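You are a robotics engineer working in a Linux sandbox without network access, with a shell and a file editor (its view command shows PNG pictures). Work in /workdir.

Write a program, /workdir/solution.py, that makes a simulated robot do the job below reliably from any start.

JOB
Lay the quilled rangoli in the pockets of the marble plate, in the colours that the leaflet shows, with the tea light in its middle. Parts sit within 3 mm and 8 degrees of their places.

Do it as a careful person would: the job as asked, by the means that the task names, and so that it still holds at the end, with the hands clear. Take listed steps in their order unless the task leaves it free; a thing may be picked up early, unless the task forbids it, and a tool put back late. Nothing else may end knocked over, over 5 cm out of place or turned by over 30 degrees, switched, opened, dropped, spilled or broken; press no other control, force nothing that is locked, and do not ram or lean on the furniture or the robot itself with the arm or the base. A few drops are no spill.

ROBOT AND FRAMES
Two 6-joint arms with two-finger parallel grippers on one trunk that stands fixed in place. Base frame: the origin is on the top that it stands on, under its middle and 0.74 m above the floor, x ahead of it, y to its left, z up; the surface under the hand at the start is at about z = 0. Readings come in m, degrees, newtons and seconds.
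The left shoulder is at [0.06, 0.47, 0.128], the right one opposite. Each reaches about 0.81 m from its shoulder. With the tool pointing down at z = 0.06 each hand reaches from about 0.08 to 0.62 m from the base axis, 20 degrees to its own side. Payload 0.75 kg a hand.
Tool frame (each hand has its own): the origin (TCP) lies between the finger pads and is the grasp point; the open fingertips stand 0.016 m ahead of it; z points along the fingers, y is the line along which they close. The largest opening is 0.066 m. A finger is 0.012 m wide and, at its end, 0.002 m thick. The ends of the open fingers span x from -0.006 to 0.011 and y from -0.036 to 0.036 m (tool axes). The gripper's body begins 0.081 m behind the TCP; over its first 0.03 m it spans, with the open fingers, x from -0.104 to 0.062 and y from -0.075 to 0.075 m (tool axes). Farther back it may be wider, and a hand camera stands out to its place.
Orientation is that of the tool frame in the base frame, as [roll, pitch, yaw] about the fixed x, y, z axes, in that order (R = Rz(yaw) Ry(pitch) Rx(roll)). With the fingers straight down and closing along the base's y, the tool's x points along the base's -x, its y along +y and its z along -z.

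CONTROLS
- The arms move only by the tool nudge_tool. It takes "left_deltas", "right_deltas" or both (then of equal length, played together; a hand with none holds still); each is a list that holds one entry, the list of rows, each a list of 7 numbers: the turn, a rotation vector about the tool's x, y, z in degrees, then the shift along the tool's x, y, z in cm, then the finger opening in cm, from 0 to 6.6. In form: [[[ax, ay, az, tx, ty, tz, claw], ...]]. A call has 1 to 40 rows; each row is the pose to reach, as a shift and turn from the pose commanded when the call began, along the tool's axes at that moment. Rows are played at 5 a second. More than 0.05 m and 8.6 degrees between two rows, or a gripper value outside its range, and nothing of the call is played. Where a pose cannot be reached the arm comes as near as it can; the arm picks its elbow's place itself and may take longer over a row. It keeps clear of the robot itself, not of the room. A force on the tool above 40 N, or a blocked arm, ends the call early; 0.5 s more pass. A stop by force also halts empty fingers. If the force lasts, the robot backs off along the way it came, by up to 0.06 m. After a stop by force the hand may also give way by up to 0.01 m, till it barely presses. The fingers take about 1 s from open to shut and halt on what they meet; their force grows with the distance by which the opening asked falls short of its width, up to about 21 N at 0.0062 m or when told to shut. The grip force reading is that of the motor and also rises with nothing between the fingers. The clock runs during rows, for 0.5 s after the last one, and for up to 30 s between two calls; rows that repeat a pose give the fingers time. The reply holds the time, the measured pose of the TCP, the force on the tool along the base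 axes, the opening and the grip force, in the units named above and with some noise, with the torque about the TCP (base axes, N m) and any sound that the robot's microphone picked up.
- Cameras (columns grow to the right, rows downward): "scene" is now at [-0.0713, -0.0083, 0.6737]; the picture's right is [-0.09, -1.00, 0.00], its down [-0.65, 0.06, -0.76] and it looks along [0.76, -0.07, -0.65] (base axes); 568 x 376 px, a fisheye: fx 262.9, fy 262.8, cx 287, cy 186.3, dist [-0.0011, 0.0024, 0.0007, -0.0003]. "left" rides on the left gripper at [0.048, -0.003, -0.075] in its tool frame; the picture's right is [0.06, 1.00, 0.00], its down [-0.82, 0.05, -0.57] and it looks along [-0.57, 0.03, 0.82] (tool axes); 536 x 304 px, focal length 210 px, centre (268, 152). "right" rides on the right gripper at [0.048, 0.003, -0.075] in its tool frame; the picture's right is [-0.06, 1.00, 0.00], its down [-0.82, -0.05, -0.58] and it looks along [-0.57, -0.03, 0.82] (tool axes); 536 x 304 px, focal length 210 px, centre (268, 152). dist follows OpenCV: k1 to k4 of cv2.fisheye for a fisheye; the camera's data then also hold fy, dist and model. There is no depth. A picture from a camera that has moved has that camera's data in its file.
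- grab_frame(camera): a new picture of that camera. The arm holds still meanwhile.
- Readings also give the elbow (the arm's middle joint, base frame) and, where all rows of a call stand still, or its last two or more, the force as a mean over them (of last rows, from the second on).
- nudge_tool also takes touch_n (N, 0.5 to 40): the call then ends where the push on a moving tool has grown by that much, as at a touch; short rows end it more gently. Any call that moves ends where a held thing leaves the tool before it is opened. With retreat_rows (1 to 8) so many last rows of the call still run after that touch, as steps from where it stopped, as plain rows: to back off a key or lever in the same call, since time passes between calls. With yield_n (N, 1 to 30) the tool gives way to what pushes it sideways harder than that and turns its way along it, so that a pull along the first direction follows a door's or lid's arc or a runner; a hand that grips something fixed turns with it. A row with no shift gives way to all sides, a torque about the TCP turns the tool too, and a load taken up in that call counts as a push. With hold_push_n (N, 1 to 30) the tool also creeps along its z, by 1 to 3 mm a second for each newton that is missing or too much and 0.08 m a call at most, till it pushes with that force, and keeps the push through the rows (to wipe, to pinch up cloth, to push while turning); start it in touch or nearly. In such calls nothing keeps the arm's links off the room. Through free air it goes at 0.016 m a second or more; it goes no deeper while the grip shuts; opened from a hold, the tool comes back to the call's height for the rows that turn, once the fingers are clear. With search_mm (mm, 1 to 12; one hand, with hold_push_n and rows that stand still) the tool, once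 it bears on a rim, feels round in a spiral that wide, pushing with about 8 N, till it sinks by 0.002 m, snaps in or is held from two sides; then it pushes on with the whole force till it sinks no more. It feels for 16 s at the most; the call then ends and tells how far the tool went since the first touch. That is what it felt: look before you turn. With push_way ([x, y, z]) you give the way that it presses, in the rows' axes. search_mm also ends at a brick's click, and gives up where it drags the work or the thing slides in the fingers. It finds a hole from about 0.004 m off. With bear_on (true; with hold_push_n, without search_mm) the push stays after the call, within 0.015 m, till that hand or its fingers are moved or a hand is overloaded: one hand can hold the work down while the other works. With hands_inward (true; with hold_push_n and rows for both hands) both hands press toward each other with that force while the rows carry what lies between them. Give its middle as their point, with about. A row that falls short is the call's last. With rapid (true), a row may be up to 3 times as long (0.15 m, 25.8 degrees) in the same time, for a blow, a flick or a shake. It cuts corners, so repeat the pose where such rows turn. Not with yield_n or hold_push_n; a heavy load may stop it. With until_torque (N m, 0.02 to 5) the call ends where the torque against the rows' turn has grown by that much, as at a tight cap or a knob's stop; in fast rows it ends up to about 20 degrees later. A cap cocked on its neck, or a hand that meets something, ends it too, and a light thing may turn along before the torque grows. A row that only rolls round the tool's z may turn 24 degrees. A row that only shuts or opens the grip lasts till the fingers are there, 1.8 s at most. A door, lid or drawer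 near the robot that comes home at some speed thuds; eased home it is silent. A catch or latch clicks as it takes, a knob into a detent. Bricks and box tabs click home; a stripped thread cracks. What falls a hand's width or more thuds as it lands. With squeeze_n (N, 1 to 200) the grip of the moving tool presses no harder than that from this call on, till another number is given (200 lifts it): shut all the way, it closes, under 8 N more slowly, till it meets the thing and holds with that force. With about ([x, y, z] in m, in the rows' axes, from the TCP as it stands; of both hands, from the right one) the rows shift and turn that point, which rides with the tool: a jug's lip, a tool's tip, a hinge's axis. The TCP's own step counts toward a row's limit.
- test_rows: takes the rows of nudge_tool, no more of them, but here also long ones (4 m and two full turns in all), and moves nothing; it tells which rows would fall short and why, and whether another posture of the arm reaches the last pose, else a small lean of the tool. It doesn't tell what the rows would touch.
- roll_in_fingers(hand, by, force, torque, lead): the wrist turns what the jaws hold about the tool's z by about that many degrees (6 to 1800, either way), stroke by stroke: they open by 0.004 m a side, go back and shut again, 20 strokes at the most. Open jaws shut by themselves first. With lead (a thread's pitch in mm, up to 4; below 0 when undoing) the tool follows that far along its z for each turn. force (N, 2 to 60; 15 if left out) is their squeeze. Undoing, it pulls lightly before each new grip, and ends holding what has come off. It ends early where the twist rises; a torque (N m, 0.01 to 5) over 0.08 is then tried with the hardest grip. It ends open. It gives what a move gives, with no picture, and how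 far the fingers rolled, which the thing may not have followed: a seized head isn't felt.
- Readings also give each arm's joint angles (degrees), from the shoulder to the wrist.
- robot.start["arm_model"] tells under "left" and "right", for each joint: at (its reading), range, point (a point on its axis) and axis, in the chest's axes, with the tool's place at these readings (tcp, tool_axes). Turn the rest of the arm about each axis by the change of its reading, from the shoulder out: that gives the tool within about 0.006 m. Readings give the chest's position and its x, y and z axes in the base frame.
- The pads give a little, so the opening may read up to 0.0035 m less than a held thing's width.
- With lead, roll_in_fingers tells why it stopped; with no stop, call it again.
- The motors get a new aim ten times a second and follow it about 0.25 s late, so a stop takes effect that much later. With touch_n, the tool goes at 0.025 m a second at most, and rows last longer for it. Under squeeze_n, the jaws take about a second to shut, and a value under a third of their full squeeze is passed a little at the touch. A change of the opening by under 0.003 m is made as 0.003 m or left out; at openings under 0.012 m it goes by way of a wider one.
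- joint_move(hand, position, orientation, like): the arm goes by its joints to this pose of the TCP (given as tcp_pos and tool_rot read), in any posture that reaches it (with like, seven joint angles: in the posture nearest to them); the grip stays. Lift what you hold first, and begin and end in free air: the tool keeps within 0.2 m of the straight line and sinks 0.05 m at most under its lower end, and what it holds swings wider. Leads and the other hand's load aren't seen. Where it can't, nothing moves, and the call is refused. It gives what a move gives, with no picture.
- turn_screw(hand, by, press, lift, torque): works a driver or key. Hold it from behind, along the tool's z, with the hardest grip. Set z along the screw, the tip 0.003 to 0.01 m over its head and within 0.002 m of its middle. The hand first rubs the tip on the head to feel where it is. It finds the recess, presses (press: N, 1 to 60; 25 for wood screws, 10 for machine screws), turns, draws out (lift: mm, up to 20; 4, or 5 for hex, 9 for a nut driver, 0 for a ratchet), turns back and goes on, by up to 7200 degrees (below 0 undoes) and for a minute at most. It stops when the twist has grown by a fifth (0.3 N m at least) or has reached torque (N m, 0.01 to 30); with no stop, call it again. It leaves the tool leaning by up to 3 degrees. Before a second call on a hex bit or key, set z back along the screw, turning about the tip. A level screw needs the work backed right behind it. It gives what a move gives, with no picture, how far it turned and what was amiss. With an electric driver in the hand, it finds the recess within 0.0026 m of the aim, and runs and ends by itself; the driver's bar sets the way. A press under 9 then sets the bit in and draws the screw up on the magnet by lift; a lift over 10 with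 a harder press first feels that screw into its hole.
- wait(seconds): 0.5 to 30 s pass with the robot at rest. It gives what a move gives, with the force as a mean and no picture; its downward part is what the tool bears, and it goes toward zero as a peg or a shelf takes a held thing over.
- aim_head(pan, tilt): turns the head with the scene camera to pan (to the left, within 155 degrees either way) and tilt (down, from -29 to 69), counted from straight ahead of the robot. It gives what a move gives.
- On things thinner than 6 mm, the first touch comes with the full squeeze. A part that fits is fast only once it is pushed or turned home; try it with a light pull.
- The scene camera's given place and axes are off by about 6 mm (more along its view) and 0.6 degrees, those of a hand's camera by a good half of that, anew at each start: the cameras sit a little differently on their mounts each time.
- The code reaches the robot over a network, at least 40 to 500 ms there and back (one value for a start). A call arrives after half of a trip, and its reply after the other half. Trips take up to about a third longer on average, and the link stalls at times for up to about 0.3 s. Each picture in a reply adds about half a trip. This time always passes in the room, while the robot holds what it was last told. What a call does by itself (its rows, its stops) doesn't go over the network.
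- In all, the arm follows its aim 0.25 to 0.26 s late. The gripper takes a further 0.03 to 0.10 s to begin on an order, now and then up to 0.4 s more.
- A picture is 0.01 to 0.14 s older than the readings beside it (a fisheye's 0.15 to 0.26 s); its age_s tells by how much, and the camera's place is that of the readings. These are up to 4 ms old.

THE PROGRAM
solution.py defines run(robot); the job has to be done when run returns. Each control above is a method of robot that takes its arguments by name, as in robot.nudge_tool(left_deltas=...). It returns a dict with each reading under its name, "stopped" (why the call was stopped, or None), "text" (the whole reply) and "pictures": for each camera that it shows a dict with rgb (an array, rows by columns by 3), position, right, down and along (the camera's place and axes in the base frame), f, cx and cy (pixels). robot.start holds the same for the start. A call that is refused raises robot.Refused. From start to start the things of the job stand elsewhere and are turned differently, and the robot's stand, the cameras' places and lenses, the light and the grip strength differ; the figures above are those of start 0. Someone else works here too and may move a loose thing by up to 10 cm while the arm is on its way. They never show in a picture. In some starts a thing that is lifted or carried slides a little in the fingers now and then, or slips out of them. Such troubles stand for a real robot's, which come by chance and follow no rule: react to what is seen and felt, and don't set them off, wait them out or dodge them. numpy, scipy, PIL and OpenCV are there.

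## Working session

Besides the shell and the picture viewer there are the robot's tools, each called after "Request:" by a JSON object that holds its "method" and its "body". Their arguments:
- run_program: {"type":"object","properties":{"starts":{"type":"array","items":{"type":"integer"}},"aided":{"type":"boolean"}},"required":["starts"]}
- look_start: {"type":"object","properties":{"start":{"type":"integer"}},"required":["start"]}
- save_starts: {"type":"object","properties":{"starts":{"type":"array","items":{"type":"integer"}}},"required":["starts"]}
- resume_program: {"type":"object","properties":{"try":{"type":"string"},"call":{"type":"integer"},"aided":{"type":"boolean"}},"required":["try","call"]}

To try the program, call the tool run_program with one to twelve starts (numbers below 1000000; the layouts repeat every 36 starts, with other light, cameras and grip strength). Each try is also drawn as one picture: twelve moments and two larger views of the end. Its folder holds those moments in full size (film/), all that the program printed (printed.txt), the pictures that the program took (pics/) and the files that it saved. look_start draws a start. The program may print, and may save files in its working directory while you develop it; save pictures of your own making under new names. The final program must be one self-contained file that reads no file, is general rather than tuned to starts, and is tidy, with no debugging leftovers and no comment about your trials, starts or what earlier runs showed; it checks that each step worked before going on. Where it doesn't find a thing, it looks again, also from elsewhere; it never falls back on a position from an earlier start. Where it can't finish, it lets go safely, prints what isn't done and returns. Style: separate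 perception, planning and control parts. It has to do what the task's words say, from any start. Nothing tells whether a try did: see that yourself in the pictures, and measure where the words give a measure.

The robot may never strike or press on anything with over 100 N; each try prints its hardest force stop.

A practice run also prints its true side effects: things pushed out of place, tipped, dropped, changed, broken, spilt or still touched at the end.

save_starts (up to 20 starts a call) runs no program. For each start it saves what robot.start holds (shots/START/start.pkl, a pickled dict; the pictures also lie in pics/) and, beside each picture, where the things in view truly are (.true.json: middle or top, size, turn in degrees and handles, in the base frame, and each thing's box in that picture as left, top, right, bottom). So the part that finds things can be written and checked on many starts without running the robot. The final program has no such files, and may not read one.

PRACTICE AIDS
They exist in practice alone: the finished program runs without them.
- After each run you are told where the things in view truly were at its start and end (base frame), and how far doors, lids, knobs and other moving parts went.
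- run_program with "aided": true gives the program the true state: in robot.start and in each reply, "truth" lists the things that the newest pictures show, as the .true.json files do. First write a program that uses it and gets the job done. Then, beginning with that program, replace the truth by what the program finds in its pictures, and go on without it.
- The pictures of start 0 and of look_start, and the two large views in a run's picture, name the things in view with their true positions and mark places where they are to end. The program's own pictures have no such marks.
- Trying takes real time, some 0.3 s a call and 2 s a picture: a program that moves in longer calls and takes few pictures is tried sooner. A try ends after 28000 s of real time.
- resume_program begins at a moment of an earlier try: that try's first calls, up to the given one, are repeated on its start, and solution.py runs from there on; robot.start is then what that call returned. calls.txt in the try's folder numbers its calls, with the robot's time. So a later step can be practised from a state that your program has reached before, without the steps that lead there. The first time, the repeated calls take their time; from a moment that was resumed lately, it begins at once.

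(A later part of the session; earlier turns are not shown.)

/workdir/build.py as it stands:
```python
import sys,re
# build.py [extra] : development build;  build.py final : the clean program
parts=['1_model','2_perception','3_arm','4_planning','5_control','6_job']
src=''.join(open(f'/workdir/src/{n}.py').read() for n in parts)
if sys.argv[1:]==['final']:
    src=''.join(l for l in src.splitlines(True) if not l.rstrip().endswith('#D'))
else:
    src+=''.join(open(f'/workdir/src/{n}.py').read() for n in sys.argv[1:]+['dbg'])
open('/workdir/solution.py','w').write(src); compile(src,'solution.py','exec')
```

```bash
cd /workdir && cat src/3_arm.py src/4_planning.py
```

```text
# ----------------------------------------------------------------------- the arm's model

JOINTS = [0, 1, 3, 4, 5, 6]        # the third of the seven readings has no joint behind it


def read_pose(reply, hand):
    roll, pitch, yaw = np.array(reply[hand + "_tool_rot"]) * DEG
    return (frame(reply[hand + "_tcp_pos"], (0, 0, yaw))
            @ frame(turn=(0, pitch, 0)) @ frame(turn=(roll, 0, 0)))


def screws(axes, points, pose):
    """How a pose moves, along its own axes, per turn about each of the given lines."""
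    shifts = np.cross(axes, pose[:3, 3] - points)
    return np.hstack([shifts @ pose[:3, :3], axes @ pose[:3, :3]]).T


class Chain:
    """Kinematics of one arm, with the errors of its joint readings and its camera's mount."""

    def __init__(self, start, hand):
        model, chest = start["arm_model"][hand], np.array(start["chest position"])
        self.home = np.array(model["at"])[JOINTS] * DEG
        self.limits = np.array(model["range"])[JOINTS] * DEG
        self.points = np.array(model["point"])[JOINTS] + chest
        self.axes = np.array(model["axis"])[JOINTS]
        self.axes /= norm(self.axes, axis=1, keepdims=True)
        self.tool = frame(model["tcp"] + chest)
        u, _, v = np.linalg.svd(np.array(model["tool_axes"]).T)
        self.tool[:3, :3] = u @ v
        self.shoulder = self.points[1]
        self.wrist = apply(inv(self.tool), self.points[4])
        self.mount = inv(read_pose(start, hand)) @ camera_pose(start["pictures"][hand])
        self.errors = np.zeros(12)

    def lines(self, joints):
        """The tool's pose, and the axis and a point of each joint."""
        turn, shift, axes, points = np.eye(3), np.zeros(3), [], []
        for axis, point, angle in zip(self.axes, self.points, joints - self.home):
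            axes.append(turn @ axis)
            points.append(turn @ point + shift)
            turn = turn @ cv2.Rodrigues(axis * angle)[0]
            shift = points[-1] - turn @ point
        moved = np.eye(4)
        moved[:3, :3], moved[:3, 3] = turn, shift
        return moved @ self.tool, np.array(axes), np.array(points)

    def pose(self, joints):
        return self.lines(joints)[0]

    def stretch(self, pose):
        """Distance from the shoulder to the wrist."""
        return norm(apply(pose, self.wrist) - self.shoulder)

    def solve(self, pose, near=None):
        """Joint angles for a pose, next to the given ones or else with the least wrist roll."""
        if near is None:
            joints = self.home.copy()
            wanted, now = (apply(p, self.wrist) - self.shoulder for p in (pose, self.tool))
            joints[0] += self.axes[0, 2] * wrap(np.arctan2(*wanted[1::-1]) - np.arctan2(*now[1::-1]))
            joints[5] += np.sign(self.axes[5, 2]) * (yaw_of(pose) - yaw_of(self.pose(joints)))
        else:
            joints = near.copy()
        for _ in range(25):
            reached, axes, points = self.lines(joints)
            step = np.linalg.solve(screws(axes, points, reached), twist(inv(reached) @ pose))
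            joints += step / max(1, abs(step).max() / 0.4)
            if abs(step).max() < 1e-3:
                break
        return wrap(joints) if near is None else joints

    def true_joints(self, readings):
        return readings + self.errors[:6]

    def camera(self, readings):
        mount = self.mount @ frame(self.errors[6:9], self.errors[9:])
        return self.pose(self.true_joints(readings)) @ mount

    def sensitivity(self, readings, thing):
        """How a thing seems to move, along its own axes, per unit of each of the errors."""
        _, axes, points = self.lines(self.true_joints(readings))
        camera = self.camera(readings)
        turns = screws(camera[:3, :3].T, camera[:3, 3], thing)
        return -np.hstack([screws(axes, points, thing), np.vstack([turns[3:], 0 * turns[3:]]), turns])


# One view of the plate: the arm, its joint readings, the plate's pose in the camera's frame.
Sighting = namedtuple("Sighting", "chain readings plate information")
ERROR_SPREAD = np.r_[[2.5 * DEG] * 6, 3 * MM, 3 * MM, 7 * MM, [0.4 * DEG] * 3]
MODEL_NOISE = spread(0.25 * MM, 0.3 * MM, 0.08 * DEG, 0.08 * DEG)


def calibrate(chains, sightings, first_guess):
    """Fit the errors of both arms to their sightings; gives the plate's pose and the worst miss."""
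    prior = np.r_[ERROR_SPREAD, ERROR_SPREAD, 12 * MM, 12 * MM, 2 * DEG] ** -2.0
    state = np.r_[chains[0].errors, chains[1].errors, 0, 0, 0]
    for robust in [0] * 4 + [1] * 4:
        plate = first_guess @ level(state[24], state[25], 0, state[26])
        normal, pull, worst = np.diag(prior), -prior * state, 0.0
        for sighting in sightings:
            first = 12 * chains.index(sighting.chain)
            rows = np.zeros((6, 27))
            rows[:, first:first + 12] = sighting.chain.sensitivity(sighting.readings, plate)
            rows[[0, 1, 5], [24, 25, 26]] = 1
            miss = twist(inv(plate) @ sighting.chain.camera(sighting.readings) @ sighting.plate)
            weight = inv(inv(sighting.information) + MODEL_NOISE)
            weight /= 1 + robust * miss @ weight @ miss / 50
            normal += rows.T @ weight @ rows
            pull += rows.T @ weight @ miss
            worst = max(worst, norm(miss[:2]))
        state += np.linalg.solve(normal, pull)
        chains[0].errors, chains[1].errors = state[:12].copy(), state[12:24].copy()
    return plate, worst


# ------------------------------------------------------------------------------ planning

DOWN = np.diag([-1.0, 1.0, -1.0, 1.0])      # fingers down, the camera on the robot's side
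PADS = np.array([3, 0, 12]) * MM            # the point of the tool that grips
MAX_STRETCH = 0.592
CLEARANCE = 12 * MM
CARRY = 60 * MM                             # height of a carried part's underside
LEANS = np.array([0, 8, -8, 15, -15, 21, -21, 27, -27]) * DEG
OPEN = 66 * MM
WALL_BEHIND, WALL_BESIDE = 0.22, 0.81       # room for the hands, from the leaflet's foot


def hand_points():
    """Points on the hand: fingers, their carriers, rail, camera, bracket and wrist."""
    boxes = [((-6, 11), 36, (16, 16)), ((-6, 24), 48, (-20, -20)), ((-10, 38), 62, (-52, -52)),
             ((-35, 35), 75, (-70, -112)), ((40, 66), 28, (-62, -115)),
             ((-104, -40), 28, (-81, -81)), ((-130, -40), 28, (-120, -165)),
             ((-45, 45), 45, (-160, -240))]
    return np.array([(x, y, z) for xs, half, zs in boxes for x in np.linspace(*xs, 3)
                     for y in np.linspace(-half, half, 5) for z in set(zs)]) * MM


HAND = hand_points()


def tool_at(point, yaw, lean, tool_point=PADS):
    """The tool pose that puts a point of the tool at a place; it leans about its closing line."""
    return level(*point, yaw) @ DOWN @ frame(turn=(0, lean, 0)) @ frame(-np.asarray(tool_point))


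def grip_on(pose, shape, turn, lean):
    """The tool pose that grips a part across its width."""
    height = shape.grip + 5 * MM * abs(np.sin(lean))
    return tool_at(pose[:3, 3] + [0, 0, height], yaw_of(pose) + turn, lean)


def raised(pose, height):
    return level(z=height) @ pose


def turns_for(shape, pocket=None):
    """The ways round in which the hand can hold a part, loose or in its pocket."""
    if shape.period:
        return np.array([0, np.pi])
    if pocket is not None and shape is COIL:
        return np.array([0, 25, -25, 180, 155, -155]) * DEG
    return np.arange(0, 360, 30) * DEG


# How a part gets from one pose to another: the hand's turn on it at either end and its lean.
Move = namedtuple("Move", "cost hand pick_turn place_turn lean")


class Planner:
    """Knows what the arms can reach and what they have to keep clear of."""

    def __init__(self, chains):
        self.chains = chains
        self.leaflet = None
        self.known = {}

    def set_leaflet(self, leaflet):
        self.leaflet, self.known = leaflet, {}

    def clearance(self, tool):
        points = apply(tool, HAND)
        foot, half_width = self.leaflet
        x, y, z = apply(inv(foot), points).T
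        front = z * np.sin(LEAFLET_LEAN) - x * np.cos(LEAFLET_LEAN)
        leaflet = np.max([front, abs(y) - half_width, z - LEAFLET_HEIGHT], axis=0)
        neck = norm(points[:, :2], axis=1) - 0.05
        shoulders = np.hypot(points[:, 0] - 0.06, abs(points[:, 1]) - 0.47) - 0.085
        table = points[HAND[:, 2] < -0.05, 2] - 0.03
        walls = np.minimum(WALL_BEHIND - x, WALL_BESIDE - abs(points[:, 1] - foot[1, 3]))
        return np.concatenate([leaflet, neck, shoulders, table, walls]).min()

    def in_work_area(self, point):
        """Whether a part may lie at this point: on the table, and not behind the leaflet."""
        foot, half_width = self.leaflet
        x, y, _ = apply(inv(foot), point)
        return point[0] > 0.03 and abs(y) < 0.74 and x < (0.14 if abs(y) > half_width else 0)

    def pose_cost(self, hand, tool):
        """How awkward a pose is; infinite if it is out of reach or too near to something."""
        chain = self.chains[hand]
        stretch = chain.stretch(tool)
        gap = self.clearance(tool) if stretch < MAX_STRETCH else 0
        if gap < CLEARANCE:
            return np.inf
        joints = chain.solve(tool)
        margin = np.minimum(joints - chain.limits[:, 0], chain.limits[:, 1] - joints).min()
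        if margin < 12 * DEG:
            return np.inf
        return (max(0, (stretch - 0.55) / 0.025) ** 2 + max(0, (0.035 - gap) / 0.012) ** 2
                + max(0, (35 * DEG - margin) / (15 * DEG)) ** 2 + 0.15 * joints[5] ** 2)

    def grip_cost(self, hand, pose, shape, turn, lean):
        key = (hand, id(shape), *np.round([*pose[:3, 3], yaw_of(pose) + turn, lean], 4))
            tool = grip_on(pose, shape, turn, lean)
            reachable = self.chains[hand].stretch(raised(tool, 25 * MM)) < MAX_STRETCH
            self.known[key] = self.pose_cost(hand, tool) if reachable else np.inf

    def move(self, part, goal, pocket=None, hands=("left", "right")):
        """The easiest way for one hand to take a part to the goal; its cost may be infinite."""
        shape = KINDS[part.kind].shape
        best = Move(np.inf, None, 0, 0, 0)
        for hand in hands:
            for lean in LEANS:
                lean_cost = (lean / (11 * DEG)) ** 2
                if lean_cost >= best.cost:
                    break
                places = [(self.grip_cost(hand, goal, shape, turn, lean), turn)
                          for turn in turns_for(shape, pocket)]
                if min(places)[0] == np.inf:
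                    continue
                for turn in turns_for(shape):
                    pick_cost = self.grip_cost(hand, part.pose, shape, turn, lean)
                    for place_cost, place_turn in places:
                        cost = lean_cost + pick_cost + place_cost
                        if cost < best.cost and (shape is not PETAL or turn == place_turn):
                            best = Move(cost, hand, turn, place_turn, lean)
        return best

    def assign(self, parts, pockets, plate):
        """The part, pocket and move to begin with, out of the best pairing of them all."""
        moves = [[self.move(part, plate @ pocket.seat, pocket) for pocket in pockets]
                 for part in parts]
        count = min(len(parts), len(pockets))
        pairings = ([*zip(range(count), order)] for order in permutations(range(len(pockets)), count))
        pairs = min(pairings, key=lambda pairs: sum(min(moves[i][j].cost, 25) for i, j in pairs))
        i, j = min(pairs, key=lambda pair: (moves[pair[0]][pair[1]].hand or "~",
                                            moves[pair[0]][pair[1]].cost))
        return parts[i], pockets[j], moves[i][j]

    def relay(self, part, pocket, plate, spots):
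        """A free spot and the move to it, from which a hand can take the part to its pocket."""
        best, goal = Move(np.inf, None, 0, 0, 0), None
        yaws = np.arange(0, KINDS[part.kind].shape.period or 1, 60 * DEG)
        for spot in spots:
            for yaw in yaws:
                between = part._replace(pose=level(*spot, 0, yaw))
                first = self.move(part, between.pose)
                if first.cost < best.cost:
                    cost = first.cost + self.move(between, plate @ pocket.seat, pocket).cost
                    if cost < best.cost:
                        best, goal = first._replace(cost=cost), between.pose
        return goal, best

    def parking(self, hand):
        return tool_at((0.27, self.chains[hand].shoulder[1] * 0.95, 0.22), 0, 0)

    def within_reach(self, hand, tool, margin=CLEARANCE):
        """The pose, drawn toward the parking place and turned as far as need be."""
        way = self.parking(hand)[:2, 3] - tool[:2, 3]
        for shift in np.arange(0, norm(way), 8 * MM):
            for turn in np.array([0, 15, -15]) * DEG:
                pose = level(*(way / norm(way) * shift)) @ tool
                pose[:3, :3] = level(yaw=turn)[:3, :3] @ pose[:3, :3]
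                if self.pose_cost(hand, pose) < np.inf and self.clearance(pose) > margin:
                    return pose
        return self.parking(hand)

    def viewpoint(self, hand, target, distance, yaw, lean, margin=30 * MM):
        """A pose from which the hand's camera sees the target just over the fingertips."""
        ahead = np.array([0.048, 0, -0.075]) + distance * np.array([-0.276, 0, 0.961])
        return self.within_reach(hand, tool_at(target, yaw, lean, ahead), margin)

    def route(self, hand, joints, goal):
        """Joint angles that lead to the goal without coming near to anything."""
        chain = self.chains[hand]
        start, end = chain.pose(joints), chain.solve(goal)
        floor = min(start[2, 3], goal[2, 3]) - 8 * MM
        needed = min(25 * MM, self.clearance(start), self.clearance(goal)) - 3 * MM

        def margin(path):
            poses = [chain.pose(q) for a, b in zip([joints] + path, path)
                     for q in np.linspace(a, b, int(abs(b - a).max() / (8 * DEG)) + 6)]
            return min(min(self.clearance(pose) - needed, pose[2, 3] - floor) for pose in poses)

        def detours():
            yield [end]
            hub = np.array([0.27, 0.5 * chain.shoulder[1], max(start[2, 3], goal[2, 3]) + 0.02])
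            for share in (0.15, 0.3, 0.6, 1):
                first, second = (frame(share * (hub - pose[:3, 3])) @ pose for pose in (start, goal))
                yield [chain.solve(first, joints), chain.solve(second, end), end]

        tried = []
        for path in detours():
            tried.append((margin(path), path))
            if tried[-1][0] >= 0:
                break
        return max(tried, key=lambda entry: entry[0])[1]
```

```bash
cd /workdir && cat src/5_control.py src/6_job.py src/dbg.py src/exp1.py
```

```text
# ------------------------------------------------------------------------------- control

ROW_SHIFT, ROW_TURN, MAX_ROWS = 28 * MM, 8 * DEG, 36
SQUEEZE = 12.0             # newtons


class Interrupted(Exception):
    """A move ended early: the hand met something or lost what it held."""


class Arm:
    """Moves one arm to true poses in spite of its joints' offsets and friction."""

    def __init__(self, robot, hand, chain):
        self.robot, self.hand, self.chain = robot, hand, chain
        self.white = np.ones(3)
        self.claw = OPEN
        self.take_readings(robot.start)
        self.aim = chain.solve(frame(robot.start[hand + "_tcp_pos"]) @ DOWN, self.readings)
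        self.sag = self.readings - self.aim

    def take_readings(self, reply):
        near = np.array(reply[self.hand + "_joint angles"])[JOINTS] * DEG
        self.readings = self.chain.solve(read_pose(reply, self.hand), near)
        self.opening = reply[self.hand + "_grip_width"]

    @property
    def joints(self):
        return self.chain.true_joints(self.readings)

    @property
    def pose(self):
        return self.chain.pose(self.joints)

    def load(self, joints):
        """How far beyond a middling reach the hand is; the shoulder sags and sticks with it."""
        return norm(self.chain.pose(joints)[:2, 3] - self.chain.shoulder[:2]) - 0.33

    def slack(self, joints):
        """Somewhat less than how far each joint trails its aim."""
        return np.array([0.06, 0.48 + 1.4 * max(self.load(joints), -0.1), 0.2, 0.06, 0.08, 0.08]) * DEG

    def follow(self, path, rest=0, **options):
        """Pass through these true joint angles, leading each joint by its slack."""
        before, joints = self.readings, self.joints
        way = np.clip((self.aim - self.readings + self.sag) / self.slack(joints), -1, 1)
        load, aims = self.load(joints), [self.aim]
        for goal in path:
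            way = np.where(abs(goal - joints) > 0.03 * DEG, np.sign(goal - joints), way)
            sag = self.sag + [0, 4 * DEG * (self.load(goal) - load), 0, 0, 0, 0]
            aims += self.rows_between(aims[-1], goal - self.chain.errors[:6] - sag + way * self.slack(goal))
            joints = goal
        self.play(aims[1:] + [aims[-1]] * rest, **options)
        lag, slack, moved = self.readings - self.aim, self.slack(self.joints), self.readings - before
        self.sag = np.where(way * moved > 0.5 * DEG, lag + way * slack,
                            np.clip(sag, lag - slack, lag + slack))

    def rows_between(self, start, end):
        """Aims from start to end in steps that a row allows, slowing toward the end."""
        count = 1
        while True:
            shares = np.linspace(0, 1, count + 1)
            aims = start + (shares + 0.5 * shares ** 2 * (1 - shares))[:, None] * (end - start)
            poses = [self.chain.pose(aim) for aim in aims]
            steps = np.array([twist(inv(a) @ b) for a, b in zip(poses, poses[1:])])
            excess = max(norm(steps[:, :3], axis=1).max() / ROW_SHIFT,
                         norm(steps[:, 3:], axis=1).max() / ROW_TURN)
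            if excess <= 1:
                return list(aims[1:])
            count = int(count * excess) + 1

    def play(self, aims, **options):
        while aims:
            origin, rows = inv(self.chain.pose(self.aim)), []
            for aim in aims[:MAX_ROWS]:
                step = twist(origin @ self.chain.pose(aim))
                if norm(step[3:]) > 160 * DEG:
                    break
                rows.append([*(step[3:] / DEG).tolist(), *(step[:3] * 100).tolist(), round(self.claw * 100, 3)])
            reply = self.robot.nudge_tool(**{self.hand + "_deltas": [rows]}, **options)
            self.take_readings(reply)
            self.aim, aims = aims[len(rows) - 1], aims[len(rows):]
            if reply["stopped"]:
                self.aim = self.readings - self.sag
                raise Interrupted(reply["stopped"])

    def line(self, goal, rest=0):
        """Go straight to a pose."""
        start, joints, path = self.pose, self.joints, []
        step = twist(inv(start) @ goal)
        count = int(max(norm(step[:3]) / 0.014, norm(step[3:]) / (6 * DEG))) + 1
        for share in np.arange(1, count + 1) / count:
            joints = self.chain.solve(start @ frame(share * step[:3], share * step[3:]), joints)
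            path.append(joints)
        self.follow(path, rest)

    def settle(self, goal, across, up, tries=4):
        """Go straight to a pose and correct until the hand is near enough to it."""
        for _ in range(tries):
            self.line(goal)
            miss = self.pose[:3, 3] - goal[:3, 3]
            if norm(miss[:2]) < across and abs(miss[2]) < up:
                break

    def set_claw(self, opening):
        self.claw = min(opening, OPEN)
        self.play([self.aim], squeeze_n=SQUEEZE)

    def anchor(self):
        """In free air, command an absolute pose, so that the aim is known exactly again."""
        pose = self.chain.pose(self.aim)
        turn = pose[:3, :3]
        angles = np.array([np.arctan2(turn[2, 1], turn[2, 2]), -np.arcsin(turn[2, 0]), yaw_of(pose)])
        self.take_readings(self.robot.joint_move(
            hand=self.hand, position=pose[:3, 3].tolist(), orientation=(angles / DEG).tolist(),
            like=np.insert(self.aim / DEG, 2, 0).tolist()))
        self.sag = self.readings - self.aim

    def look(self):
        picture = self.robot.grab_frame(camera=self.hand)["pictures"][self.hand]
        self.readings = self.chain.solve(camera_pose(picture) @ inv(self.chain.mount), self.readings)
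        view = View(picture, self.chain.camera(self.readings), self.white)
        view.hide_fingers(self.pose, self.opening)
        VIEWS.append(view)  #D
        return view


# ------------------------------------------------------------------------------- the job

class Failure(Exception):
    """The job cannot go on."""


ROUGH = spread(8 * MM, 10 * MM, 3 * DEG, 3 * DEG)
WIDE_SEARCH = (10, 7, 5, 3, 2, 1.5, 1.5)
# Views of the plate for calibrating: distance, turn from the arm's direction, lean.
CALIBRATION_VIEWS = [(0.27, 0, 0), (0.24, 85, 15), (0.17, 40, -15), (0.17, -40, 20), (0.22, -90, -10)]


class Job:
    def __init__(self, robot):
        self.robot = robot
        self.chains = {hand: Chain(robot.start, hand) for hand in ("left", "right")}
        self.arms = {hand: Arm(robot, hand, chain) for hand, chain in self.chains.items()}
        self.planner = Planner(self.chains)
        self.plate = None
        self.filled = []
        self.loose = []
        self.busy = None

    def travel(self, arm, goal, rest=0):
        """Move through the air, after the other arm has made way."""
        if self.busy not in (None, arm):
            self.park()
        self.busy = arm
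        arm.follow(self.planner.route(arm.hand, arm.joints, goal), rest)

    def park(self):
        arm, self.busy = self.busy, None
        if arm:
            arm.follow(self.planner.route(arm.hand, arm.joints, self.planner.parking(arm.hand)))

    def overview(self):
        """The head camera's view, with the arms out of the way, and the plate in it."""
        self.park()
        for pan, tilt in ((0, 55), (0, 45), (20, 60), (-20, 60)):
            self.robot.aim_head(pan=pan, tilt=tilt)
            self.robot.wait(seconds=0.5)
            picture = self.robot.grab_frame(camera="scene")["pictures"]["scene"]
            view = View(picture, camera_pose(picture))
            VIEWS.append(view)  #D
            score, plate = match_plate(view, (0.3, 0), 0.24)
            if score > 0.55:
                view.balance(marble_colour(view, plate))
                return view, plate
        raise Failure("the plate is not to be seen")

    def sight_plate(self, arm, near):
        """Look, and find the plate without trusting the arm's readings much."""
        view = arm.look()
        _, rough = match_plate(view, near[:2, 3], 0.07)
        rough = level(*rough[:3, 3], yaw_of(near) + wrap(yaw_of(rough) - yaw_of(near), 60 * DEG))
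        fit = fit_plate(view, rough, ROUGH, self.filled, WIDE_SEARCH)
        log('sight', arm.hand, fit.count, fit.share, fit.swell, twist(inv(near) @ fit.pose) * U)  #D
        if fit.count < 100 or fit.share < 0.6:
            return None
        arm.white = marble_colour(view, fit.pose)
        return Sighting(arm.chain, arm.readings, inv(view.pose) @ fit.pose, fit.information)

    def calibrate(self, guess):
        """Learn both arms' errors from views of the plate; tells whether these agreed."""
        sightings, plate, worst = [], guess, np.inf
        for arm in self.arms.values():
            way = guess[:3, 3] - arm.chain.shoulder
            heading = np.arctan2(way[1], way[0])
            views = [self.planner.viewpoint(arm.hand, guess[:3, 3], distance, heading + turn * DEG,
                                            lean * DEG, 45 * MM)
                     for distance, turn, lean in CALIBRATION_VIEWS]
            aside = guess[:3, 3] - way * [1, 1, 0] * (1 - 0.3 / norm(way[:2]))
            views += [tool_at(aside + [0, 0, 0.2], heading - 60 * DEG, 0),
                      tool_at(aside + [0, 0, 0.1], heading, 0)]
            for pose in views:
                self.travel(arm, self.planner.within_reach(arm.hand, pose, 30 * MM), rest=4)
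                sighting = self.sight_plate(arm, plate)
                if sighting:
                    sightings.append(sighting)
                    plate, worst = calibrate(list(self.chains.values()), sightings, guess)
            if sum(s.chain is arm.chain for s in sightings) < 4:
                return False
        log('calib', worst * 1000, twist(plate) * U, *[c.errors / ERROR_SPREAD for c in self.chains.values()])  #D
        self.plate = plate
        return worst < 2.5 * MM

    def prepare(self):
        for arm in self.arms.values():
            arm.line(self.planner.parking(arm.hand))
            arm.anchor()
        view, seen = self.overview()
        for _ in range(4):
            self.planner.set_leaflet(find_leaflet(view, seen))
            agreed, before = self.calibrate(seen), seen
            view, seen = self.overview()
            if agreed and apart(seen, before) < 5 * MM:
                view.pose = level(*(self.plate - seen)[:2, 3]) @ view.pose
                self.planner.set_leaflet(find_leaflet(view, self.plate))
                return view
        raise Failure("the arms cannot be calibrated on the plate")

    def look_for_parts(self, arm, spot, turn=0.0):
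        """Look down on a spot of the table and note the loose parts around it."""
        arm.claw = OPEN
        self.travel(arm, self.planner.viewpoint(arm.hand, (*spot, 0), 0.3, turn, 16 * DEG), rest=2)
        view = arm.look()
        self.hide_filled(view)
        view.hide(leaflet_corners(*self.planner.leaflet), 2)
        for kind in {pocket.kind for pocket in POCKETS if pocket not in self.filled}:
            for part in find_parts(view, kind):
                twins = [old for old in self.loose
                         if old.kind == kind and apart(old.pose, part.pose) < 25 * MM]
                if self.planner.in_work_area(part.pose[:3, 3]) and all(t.score < part.score for t in twins):
                    self.loose = [old for old in self.loose if not any(old is t for t in twins)] + [part]

    def hide_filled(self, view):
        for pocket in self.filled:
            view.hide_part(pocket.kind, self.plate @ pocket.seat)

    def sweep(self):
        self.loose = []
        for arm in sorted(self.arms.values(), key=lambda arm: arm is not self.busy):
            side = np.sign(arm.chain.shoulder[1])
            for x, y in ((0.24, 0.5), (0.42, 0.48), (0.4, 0.26), (0.2, 0.26)):
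                self.look_for_parts(arm, (x, y * side))
        for k in KINDS: log('loose', k, *[f'{p.score:.2f}@{p.pose[0,3]:.3f},{p.pose[1,3]:.3f}' for p in sorted(self.loose, key=lambda p: -p.score) if p.kind == k])  #D

    def inspect(self, arm, part, covariance):
        """Find a loose part in a close view; gives it with its pose's covariance, or None."""
        view = arm.look()
        self.hide_filled(view)
        shape = KINDS[part.kind].shape
        rough = match_part(view, part.kind, view.colour(part.kind), part.pose[:3, 3], 20 * MM)
        if covariance is None or apart(rough.pose, part.pose) > 4 * MM:
            start = level(*rough.pose[:2, 3], ground_under(view, rough), yaw_of(rough.pose))
            covariance = spread(4 * MM, 0.8 * MM, 0.2 * DEG, 10 * DEG if shape.period else DEG)
        else:
            start = part.pose
        fit = fit_part(view, part.kind, start, covariance)
        log('inspect', part.kind, rough.score, fit.count, fit.share, fit.swell, twist(fit.pose) * U)  #D
        if rough.score < 0.5 or fit.share < 0.5:
            return None, None
        covariance = inv(inv(covariance) + fit.information) + spread(0.15 * MM, 0.15 * MM, 0, 0.1 * DEG)
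        return Part(part.kind, fit.pose, rough.score), covariance

    def pick(self, part, move):
        """Grip a loose part and lift it; gives its pose in the tool's frame, or None."""
        arm, shape = self.arms[move.hand], KINDS[part.kind].shape
        arm.claw = OPEN
        tool = grip_on(part.pose, shape, move.pick_turn, move.lean)
        self.travel(arm, self.planner.within_reach(arm.hand, raised(tool, CARRY)), rest=3)
        part, covariance = self.inspect(arm, part, None)
        if part is None:
            return None
        tool = grip_on(part.pose, shape, move.pick_turn, move.lean)
        arm.line(raised(tool, 17 * MM), rest=3)
        part, covariance = self.inspect(arm, part, covariance)
        if part is None:
            return None
        tool = grip_on(part.pose, shape, move.pick_turn, move.lean)
        arm.claw = min(shape.width + 14 * MM, OPEN)
        arm.settle(raised(tool, 12 * MM), 1.5 * MM, 4 * MM, 2)
        arm.settle(tool, 1.2 * MM, 0.8 * MM)
        log('at grip', twist(inv(tool) @ arm.pose) * U)  #D
        arm.set_claw(0)
        held = inv(arm.pose) @ part.pose
        held[1, 3] = 0
        log('gripped', arm.opening * 1000, CALLS[-1][2][arm.hand + '_gripper_force'], twist(inv(tool) @ arm.pose) * U)  #D
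        arm.line(self.planner.within_reach(arm.hand, raised(arm.pose, CARRY)))
        log('lifted', arm.opening * 1000)  #D
        return held

    def place(self, kind, held, pocket, move):
        arm, shape = self.arms[move.hand], KINDS[kind].shape
        planned = grip_on(self.plate @ pocket.seat, shape, move.place_turn, move.lean)
        self.travel(arm, self.planner.within_reach(arm.hand, raised(planned, CARRY - 8 * MM)))
        arm.line(raised(planned, pocket.depth + 17 * MM), rest=4)
        view = arm.look()
        fit = fit_part(view, kind, arm.pose @ held, spread(2 * MM, 0.7 * MM, 1 * DEG, 4 * DEG if shape.period else 0.1 * DEG))
        log('held', fit.count, fit.share, fit.swell, twist(inv(arm.pose @ held) @ fit.pose) * U, 'y', (inv(arm.pose) @ fit.pose)[1, 3] * 1000, 'w', arm.opening * 1000)  #D
        held = inv(arm.pose) @ fit.pose
        view.hide_part(kind, fit.pose)
        self.hide_filled(view)
        fit = fit_plate(view, self.plate, 9 * MODEL_NOISE, self.filled, (5, 3, 2, 1.5, 1.5))
        log('plate', fit.count, fit.share, fit.swell, twist(inv(self.plate) @ fit.pose) * U)  #D
        seat = fit.pose @ pocket.seat
        now = yaw_of(inv(seat) @ arm.pose @ held)
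        seat = seat @ level(yaw=now - (wrap(now, shape.period) if shape.period else 0))
        tool = seat @ inv(held)

        def offset():
            return twist(inv(seat) @ arm.pose @ held)

        for height in (7 * MM, 3.5 * MM):
            arm.line(raised(tool, pocket.depth + height))
            log('  down', offset() * U)  #D
        for _ in range(4):
            arm.line(raised(tool, min(offset()[2], pocket.depth + 2 * MM)))
            log('  trim', offset() * U)  #D
            if norm(offset()[:2]) < 0.35 * MM:
                break
        for _ in range(7):
            arm.line(raised(tool, max(offset()[2] - 2.5 * MM, -1.5 * MM)))
            log('  in  ', offset() * U, arm.sag / DEG)  #D
            if offset()[2] < 0.8 * MM:
                break
        arm.set_claw(shape.width + 9 * MM)
        log('  open', offset() * U, arm.opening * 1000)  #D
        arm.line(raised(arm.pose, 20 * MM), rest=2)
        log('  up  ', offset() * U)  #D
        view = arm.look()
        fit = fit_part(view, kind, seat, spread(2 * MM, 2 * MM, 0.3 * DEG, 4 * DEG), sunk=pocket.depth)
        log('check', fit.count, fit.share, fit.swell, twist(inv(seat) @ fit.pose) * U)  #D
        self.filled.append(pocket)
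        arm.line(self.planner.within_reach(arm.hand, raised(arm.pose, CARRY - 28 * MM)))


def run(robot):
    job = Job(robot)
    job.prepare()
    job.sweep()
    for step in STEPS:
        pockets = list(step)
        while pockets:
            parts = sorted((p for p in job.loose if p.kind == step[0].kind), key=lambda p: -p.score)[:len(pockets)]
            if not parts:
                break
            part, pocket, move = job.planner.assign(parts, pockets, job.plate)
            job.loose = [p for p in job.loose if p is not part]
            pockets.remove(pocket)
            log('==', part.kind, move.hand, move.cost, move.lean / DEG)  #D
            if move.hand:
                held = job.pick(part, move)
                if held is not None:
                    job.place(part.kind, held, pocket, move)
    job.park()


import pickle, time, traceback
VIEWS = []
U = np.r_[[1000] * 3, [1 / DEG] * 3]
np.set_printoptions(precision=2, suppress=True, linewidth=220)
LINES = []
CALLS = []


def log(*a):
    LINES.append(f'[{len(CALLS)}|v{len(VIEWS)-1}] ' + ' '.join(f'{x:.2f}' if isinstance(x, float) else str(x) for x in a))


class Rec:
    def __init__(s, robot):
        s.r = robot; s.start = robot.start; s.Refused = robot.Refused

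    def __getattr__(s, n):
        def f(**k):
            try:
                r = getattr(s.r, n)(**k)
            except s.Refused as e:
                CALLS.append((n, k, str(e))); log('REFUSED', n, e); raise
            CALLS.append((n, k, r))
            if r.get('stopped'): log('STOPPED', r['stopped'])
            return r
        return f


_run = run


def run(robot):
    t0 = time.process_time()
    try:
        _run(Rec(robot))
    except Exception:
        LINES.append(traceback.format_exc()); print(LINES[-1])
    finally:
        if type(robot).__name__ != 'Fake':
            pickle.dump((robot.start, CALLS), open('log.pkl', 'wb'))
            open('trace.txt', 'w').write('\n'.join(LINES) + '\n')
            print('cpu', round(time.process_time() - t0), 'calls', len(CALLS), 'views', len(VIEWS))


def run(robot):
    job = Job(robot)
    view = job.prepare()
    for arm in job.arms.values():
        sg = np.sign(arm.chain.shoulder[1])
        for x, y in ((0.2, 0.25), (0.42, 0.25), (0.44, 0.48), (0.22, 0.5)):
            job.travel(arm, job.planner.viewpoint(arm.hand, (x, y * sg, 0), 0.3, 0, 16 * DEG), rest=2)
            v = arm.look(); log('survey', twist(arm.pose) * U, arm.sag / DEG)
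    arm = job.arms['right']
    for kind in ('holder', 'tea light'):
        p = max((q for v in VIEWS[-4:] for q in find_parts(v, kind)), key=lambda q: q.score)
        log(kind, twist(p.pose) * U, p.score)
        for d, yaw, lean in ((0.15, 0, 0), (0.14, 90, -25), (0.14, -90, -25), (0.14, 0, -30), (0.13, 0, 16)):
            job.travel(arm, job.planner.viewpoint(arm.hand, p.pose[:3, 3] + [0, 0, .01], d, yaw * DEG, lean * DEG), rest=4)
            arm.look(); log('close', twist(arm.pose) * U, arm.sag / DEG)
    job.park()
```

```bash
cd /workdir && cat replay.py ov.py mont.py up.py; ls runs runs/*/ | head -80
```

```text
import pickle,sys,os
class End(BaseException): pass
class Fake:
    class Refused(Exception): pass
    replay=True
    def __init__(s,d): s.start,s.calls=pickle.load(open(d+'/log.pkl','rb')); s.i=0
    def __getattr__(s,n):
        def f(**k):
            if s.i>=len(s.calls) or s.calls[s.i][0]!=n: raise End(s.i)
            s.i+=1; r=s.calls[s.i-1][2]
            if isinstance(r,str): raise s.Refused(r)
            return r
        return f
def replay(d,src=None):
    g={}; exec(compile(open(src or d+'/solution.py').read(),'sol','exec'),g)
    try: g['run'](Fake(d))
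    except End as e: print('replay ended at',e)
    return g
def overlay(v,scale=2,box=None):
    import cv2,numpy as np
    im=(v.raw[:,:,::-1]*255).astype(np.uint8).copy()
    e=cv2.morphologyEx(v.hidden,cv2.MORPH_GRADIENT,np.ones((2,2),np.uint8))>0; im[e]=(255,255,0)
    im=cv2.resize(im,None,fx=scale,fy=scale,interpolation=cv2.INTER_CUBIC)
    for m,t,g in getattr(v,'dbg',[]):
        for a,b,c in zip(m,t,g):
            cv2.circle(im,tuple((((a+.5)*scale-.5)*16).astype(int)),16,(0,255,0) if c else (0,0,255),-1,cv2.LINE_AA,4)
    if box: im=im[box[1]*scale:box[3]*scale,box[0]*scale:box[2]*scale]
    return im
# ov.py run scale box views...   (uses the run's own solution.py unless SRC is set)
from replay import *
import cv2
from mont import mont
g=replay('runs/'+sys.argv[1],os.environ.get('SRC')); V=g['VIEWS']; sc=int(sys.argv[2]); box=None if sys.argv[3]=='-' else eval(sys.argv[3])
ims=[overlay(V[int(i)],sc,box) for i in sys.argv[4:]]
for im,i in zip(ims,sys.argv[4:]): cv2.putText(im,i,(2,14),0,.5,(0,255,255))
cv2.imwrite('v/a.png',mont(ims,max(1,min(len(ims),1650//ims[0].shape[1]))))
if os.environ.get('SRC'): open('v/trace.txt','w').write('\n'.join(g['LINES']))
import cv2, numpy as np, sys
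def mont(ims, cols):
    h=max(i.shape[0] for i in ims); w=max(i.shape[1] for i in ims)
    rows=(len(ims)+cols-1)//cols
    out=np.zeros((rows*h,cols*w,3),np.uint8)
    for k,i in enumerate(ims):
        out[k//cols*h:k//cols*h+i.shape[0],k%cols*w:k%cols*w+i.shape[1]]=i
    return out
if __name__=='__main__':
    # mont.py out cols scale files
    s=float(sys.argv[3]); ims=[]
    for f in sys.argv[4:]:
        im=cv2.resize(cv2.imread(f),None,fx=s,fy=s,interpolation=cv2.INTER_CUBIC if s>1 else cv2.INTER_AREA)
        cv2.putText(im,f[-32:],(2,12),0,0.4,(0,255,255),1); ims.append(im)
    cv2.imwrite(sys.argv[1],mont(ims,int(sys.argv[2])))
import sys, cv2
# up.py src dst scale [x0 y0 x1 y1]
a=sys.argv
im=cv2.imread(a[1]); s=float(a[3])
if len(a)>4:
    x0,y0,x1,y1=map(int,a[4:8]); im=im[y0:y1,x0:x1]
cv2.imwrite(a[2],cv2.resize(im,None,fx=s,fy=s,interpolation=cv2.INTER_CUBIC))
runs:
002_start1
004_start0
005_start0
005_start12
005_start7
006_start0
006_start7
007_start0
007_start7
008_start0
008_start14
009_start0
009_start14
010_start2

runs/002_start1/:
pics

runs/004_start0/:
calls.txt
film
film.png
log.pkl
pics
printed.txt
solution.py

runs/005_start0/:
calls.txt
film
film.png
pics
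printed.txt
solution.py

runs/005_start12/:
calls.txt
film
film.png
pics
printed.txt
solution.py

runs/005_start7/:
calls.txt
film
film.png
pics
printed.txt
solution.py

runs/006_start0/:
calls.txt
film
film.png
log.pkl
pics
printed.txt
solution.py

runs/006_start7/:
calls.txt
film
film.png
log.pkl
pics
printed.txt
solution.py

runs/007_start0/:
calls.txt
film
film.png
log.pkl
pics
printed.txt
solution.py

runs/007_start7/:
```

```bash
cd /workdir && python3 build.py && echo ok
```

```text
ok
```

View /workdir/start0/pics/000_scene.png

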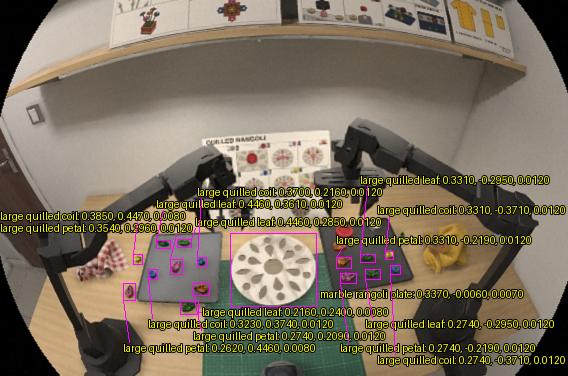

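Request:
{"method": "run_program", "body": {"starts": [2]}}

```text
start 2: the program ran to its end; ended at 422 s after 264 calls; force stops 0; side effects: gift tee was pushed out of place; picture: runs/011_start2/film.png
truly, at the start (base frame, m): marble rangoli plate middle [0.27, -0.002, 0.007], turned -93.0 degrees; large quilled petal middle [0.281, 0.285, 0.012], turned -81.0 degrees; large quilled leaf middle [0.289, 0.427, 0.008], turned -9.0 degrees; large quilled coil middle [0.334, 0.298, 0.012], turned -59.0 degrees; large quilled petal middle [0.224, 0.209, 0.012], turned -93.0 degrees; large quilled leaf middle [0.396, 0.285, 0.012], turned -93.0 degrees; large quilled coil middle [0.344, 0.22, 0.012], turned -152.0 degrees; large quilled petal middle [0.224, 0.285, 0.012], turned -76.0 degrees; large quilled leaf middle [0.396, 0.361, 0.012], turned 83.0 degrees; large quilled coil middle [0.27, 0.369, 0.012], turned -17.0 degrees; large quilled petal middle [0.281, -0.219, 0.012], turned 101.0 degrees; large quilled leaf middle [0.224, -0.295, 0.012], turned -80.0 degrees; large quilled coil middle [0.281, -0.371, 0.012], turned -90.0 degrees; large quilled petal middle [0.224, -0.219, 0.012], turned 95.0 degrees; large quilled leaf middle [0.281, -0.295, 0.012], turned -88.0 degrees; large quilled coil middle [0.224, -0.371, 0.012], turned -96.0 degrees
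truly, at the end (base frame, m): marble rangoli plate middle [0.246, -0.336, 0.007], turned -115.0 degrees; large quilled petal middle [0.241, -0.277, 0.017], turned 95.0 degrees; large quilled leaf middle [0.081, 0.067, 0.008], turned -8.0 degrees; large quilled coil middle [0.305, -0.175, 0.012], turned -44.0 degrees; large quilled petal middle [0.293, -0.302, 0.017], turned 35.0 degrees; large quilled leaf middle [0.345, -0.106, 0.012], turned -74.0 degrees; large quilled coil middle [0.332, -0.168, 0.012], turned -135.0 degrees; large quilled petal middle [0.272, -0.174, 0.012], turned -61.0 degrees; large quilled leaf middle [0.322, -0.04, 0.012], turned 98.0 degrees; large quilled coil middle [0.249, -0.19, 0.012], turned 9.0 degrees; large quilled petal middle [0.193, -0.311, 0.017], turned 154.0 degrees; large quilled leaf middle [0.248, -0.589, 0.012], turned -60.0 degrees; large quilled coil middle [0.327, -0.64, 0.012], turned -69.0 degrees; large quilled petal middle [0.298, -0.36, 0.017], turned -25.0 degrees; large quilled leaf middle [0.302, -0.572, 0.012], turned -67.0 degrees; large quilled coil middle [0.274, -0.662, 0.012], turned -77.0 degrees
cpu 44 calls 264 views 66
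```

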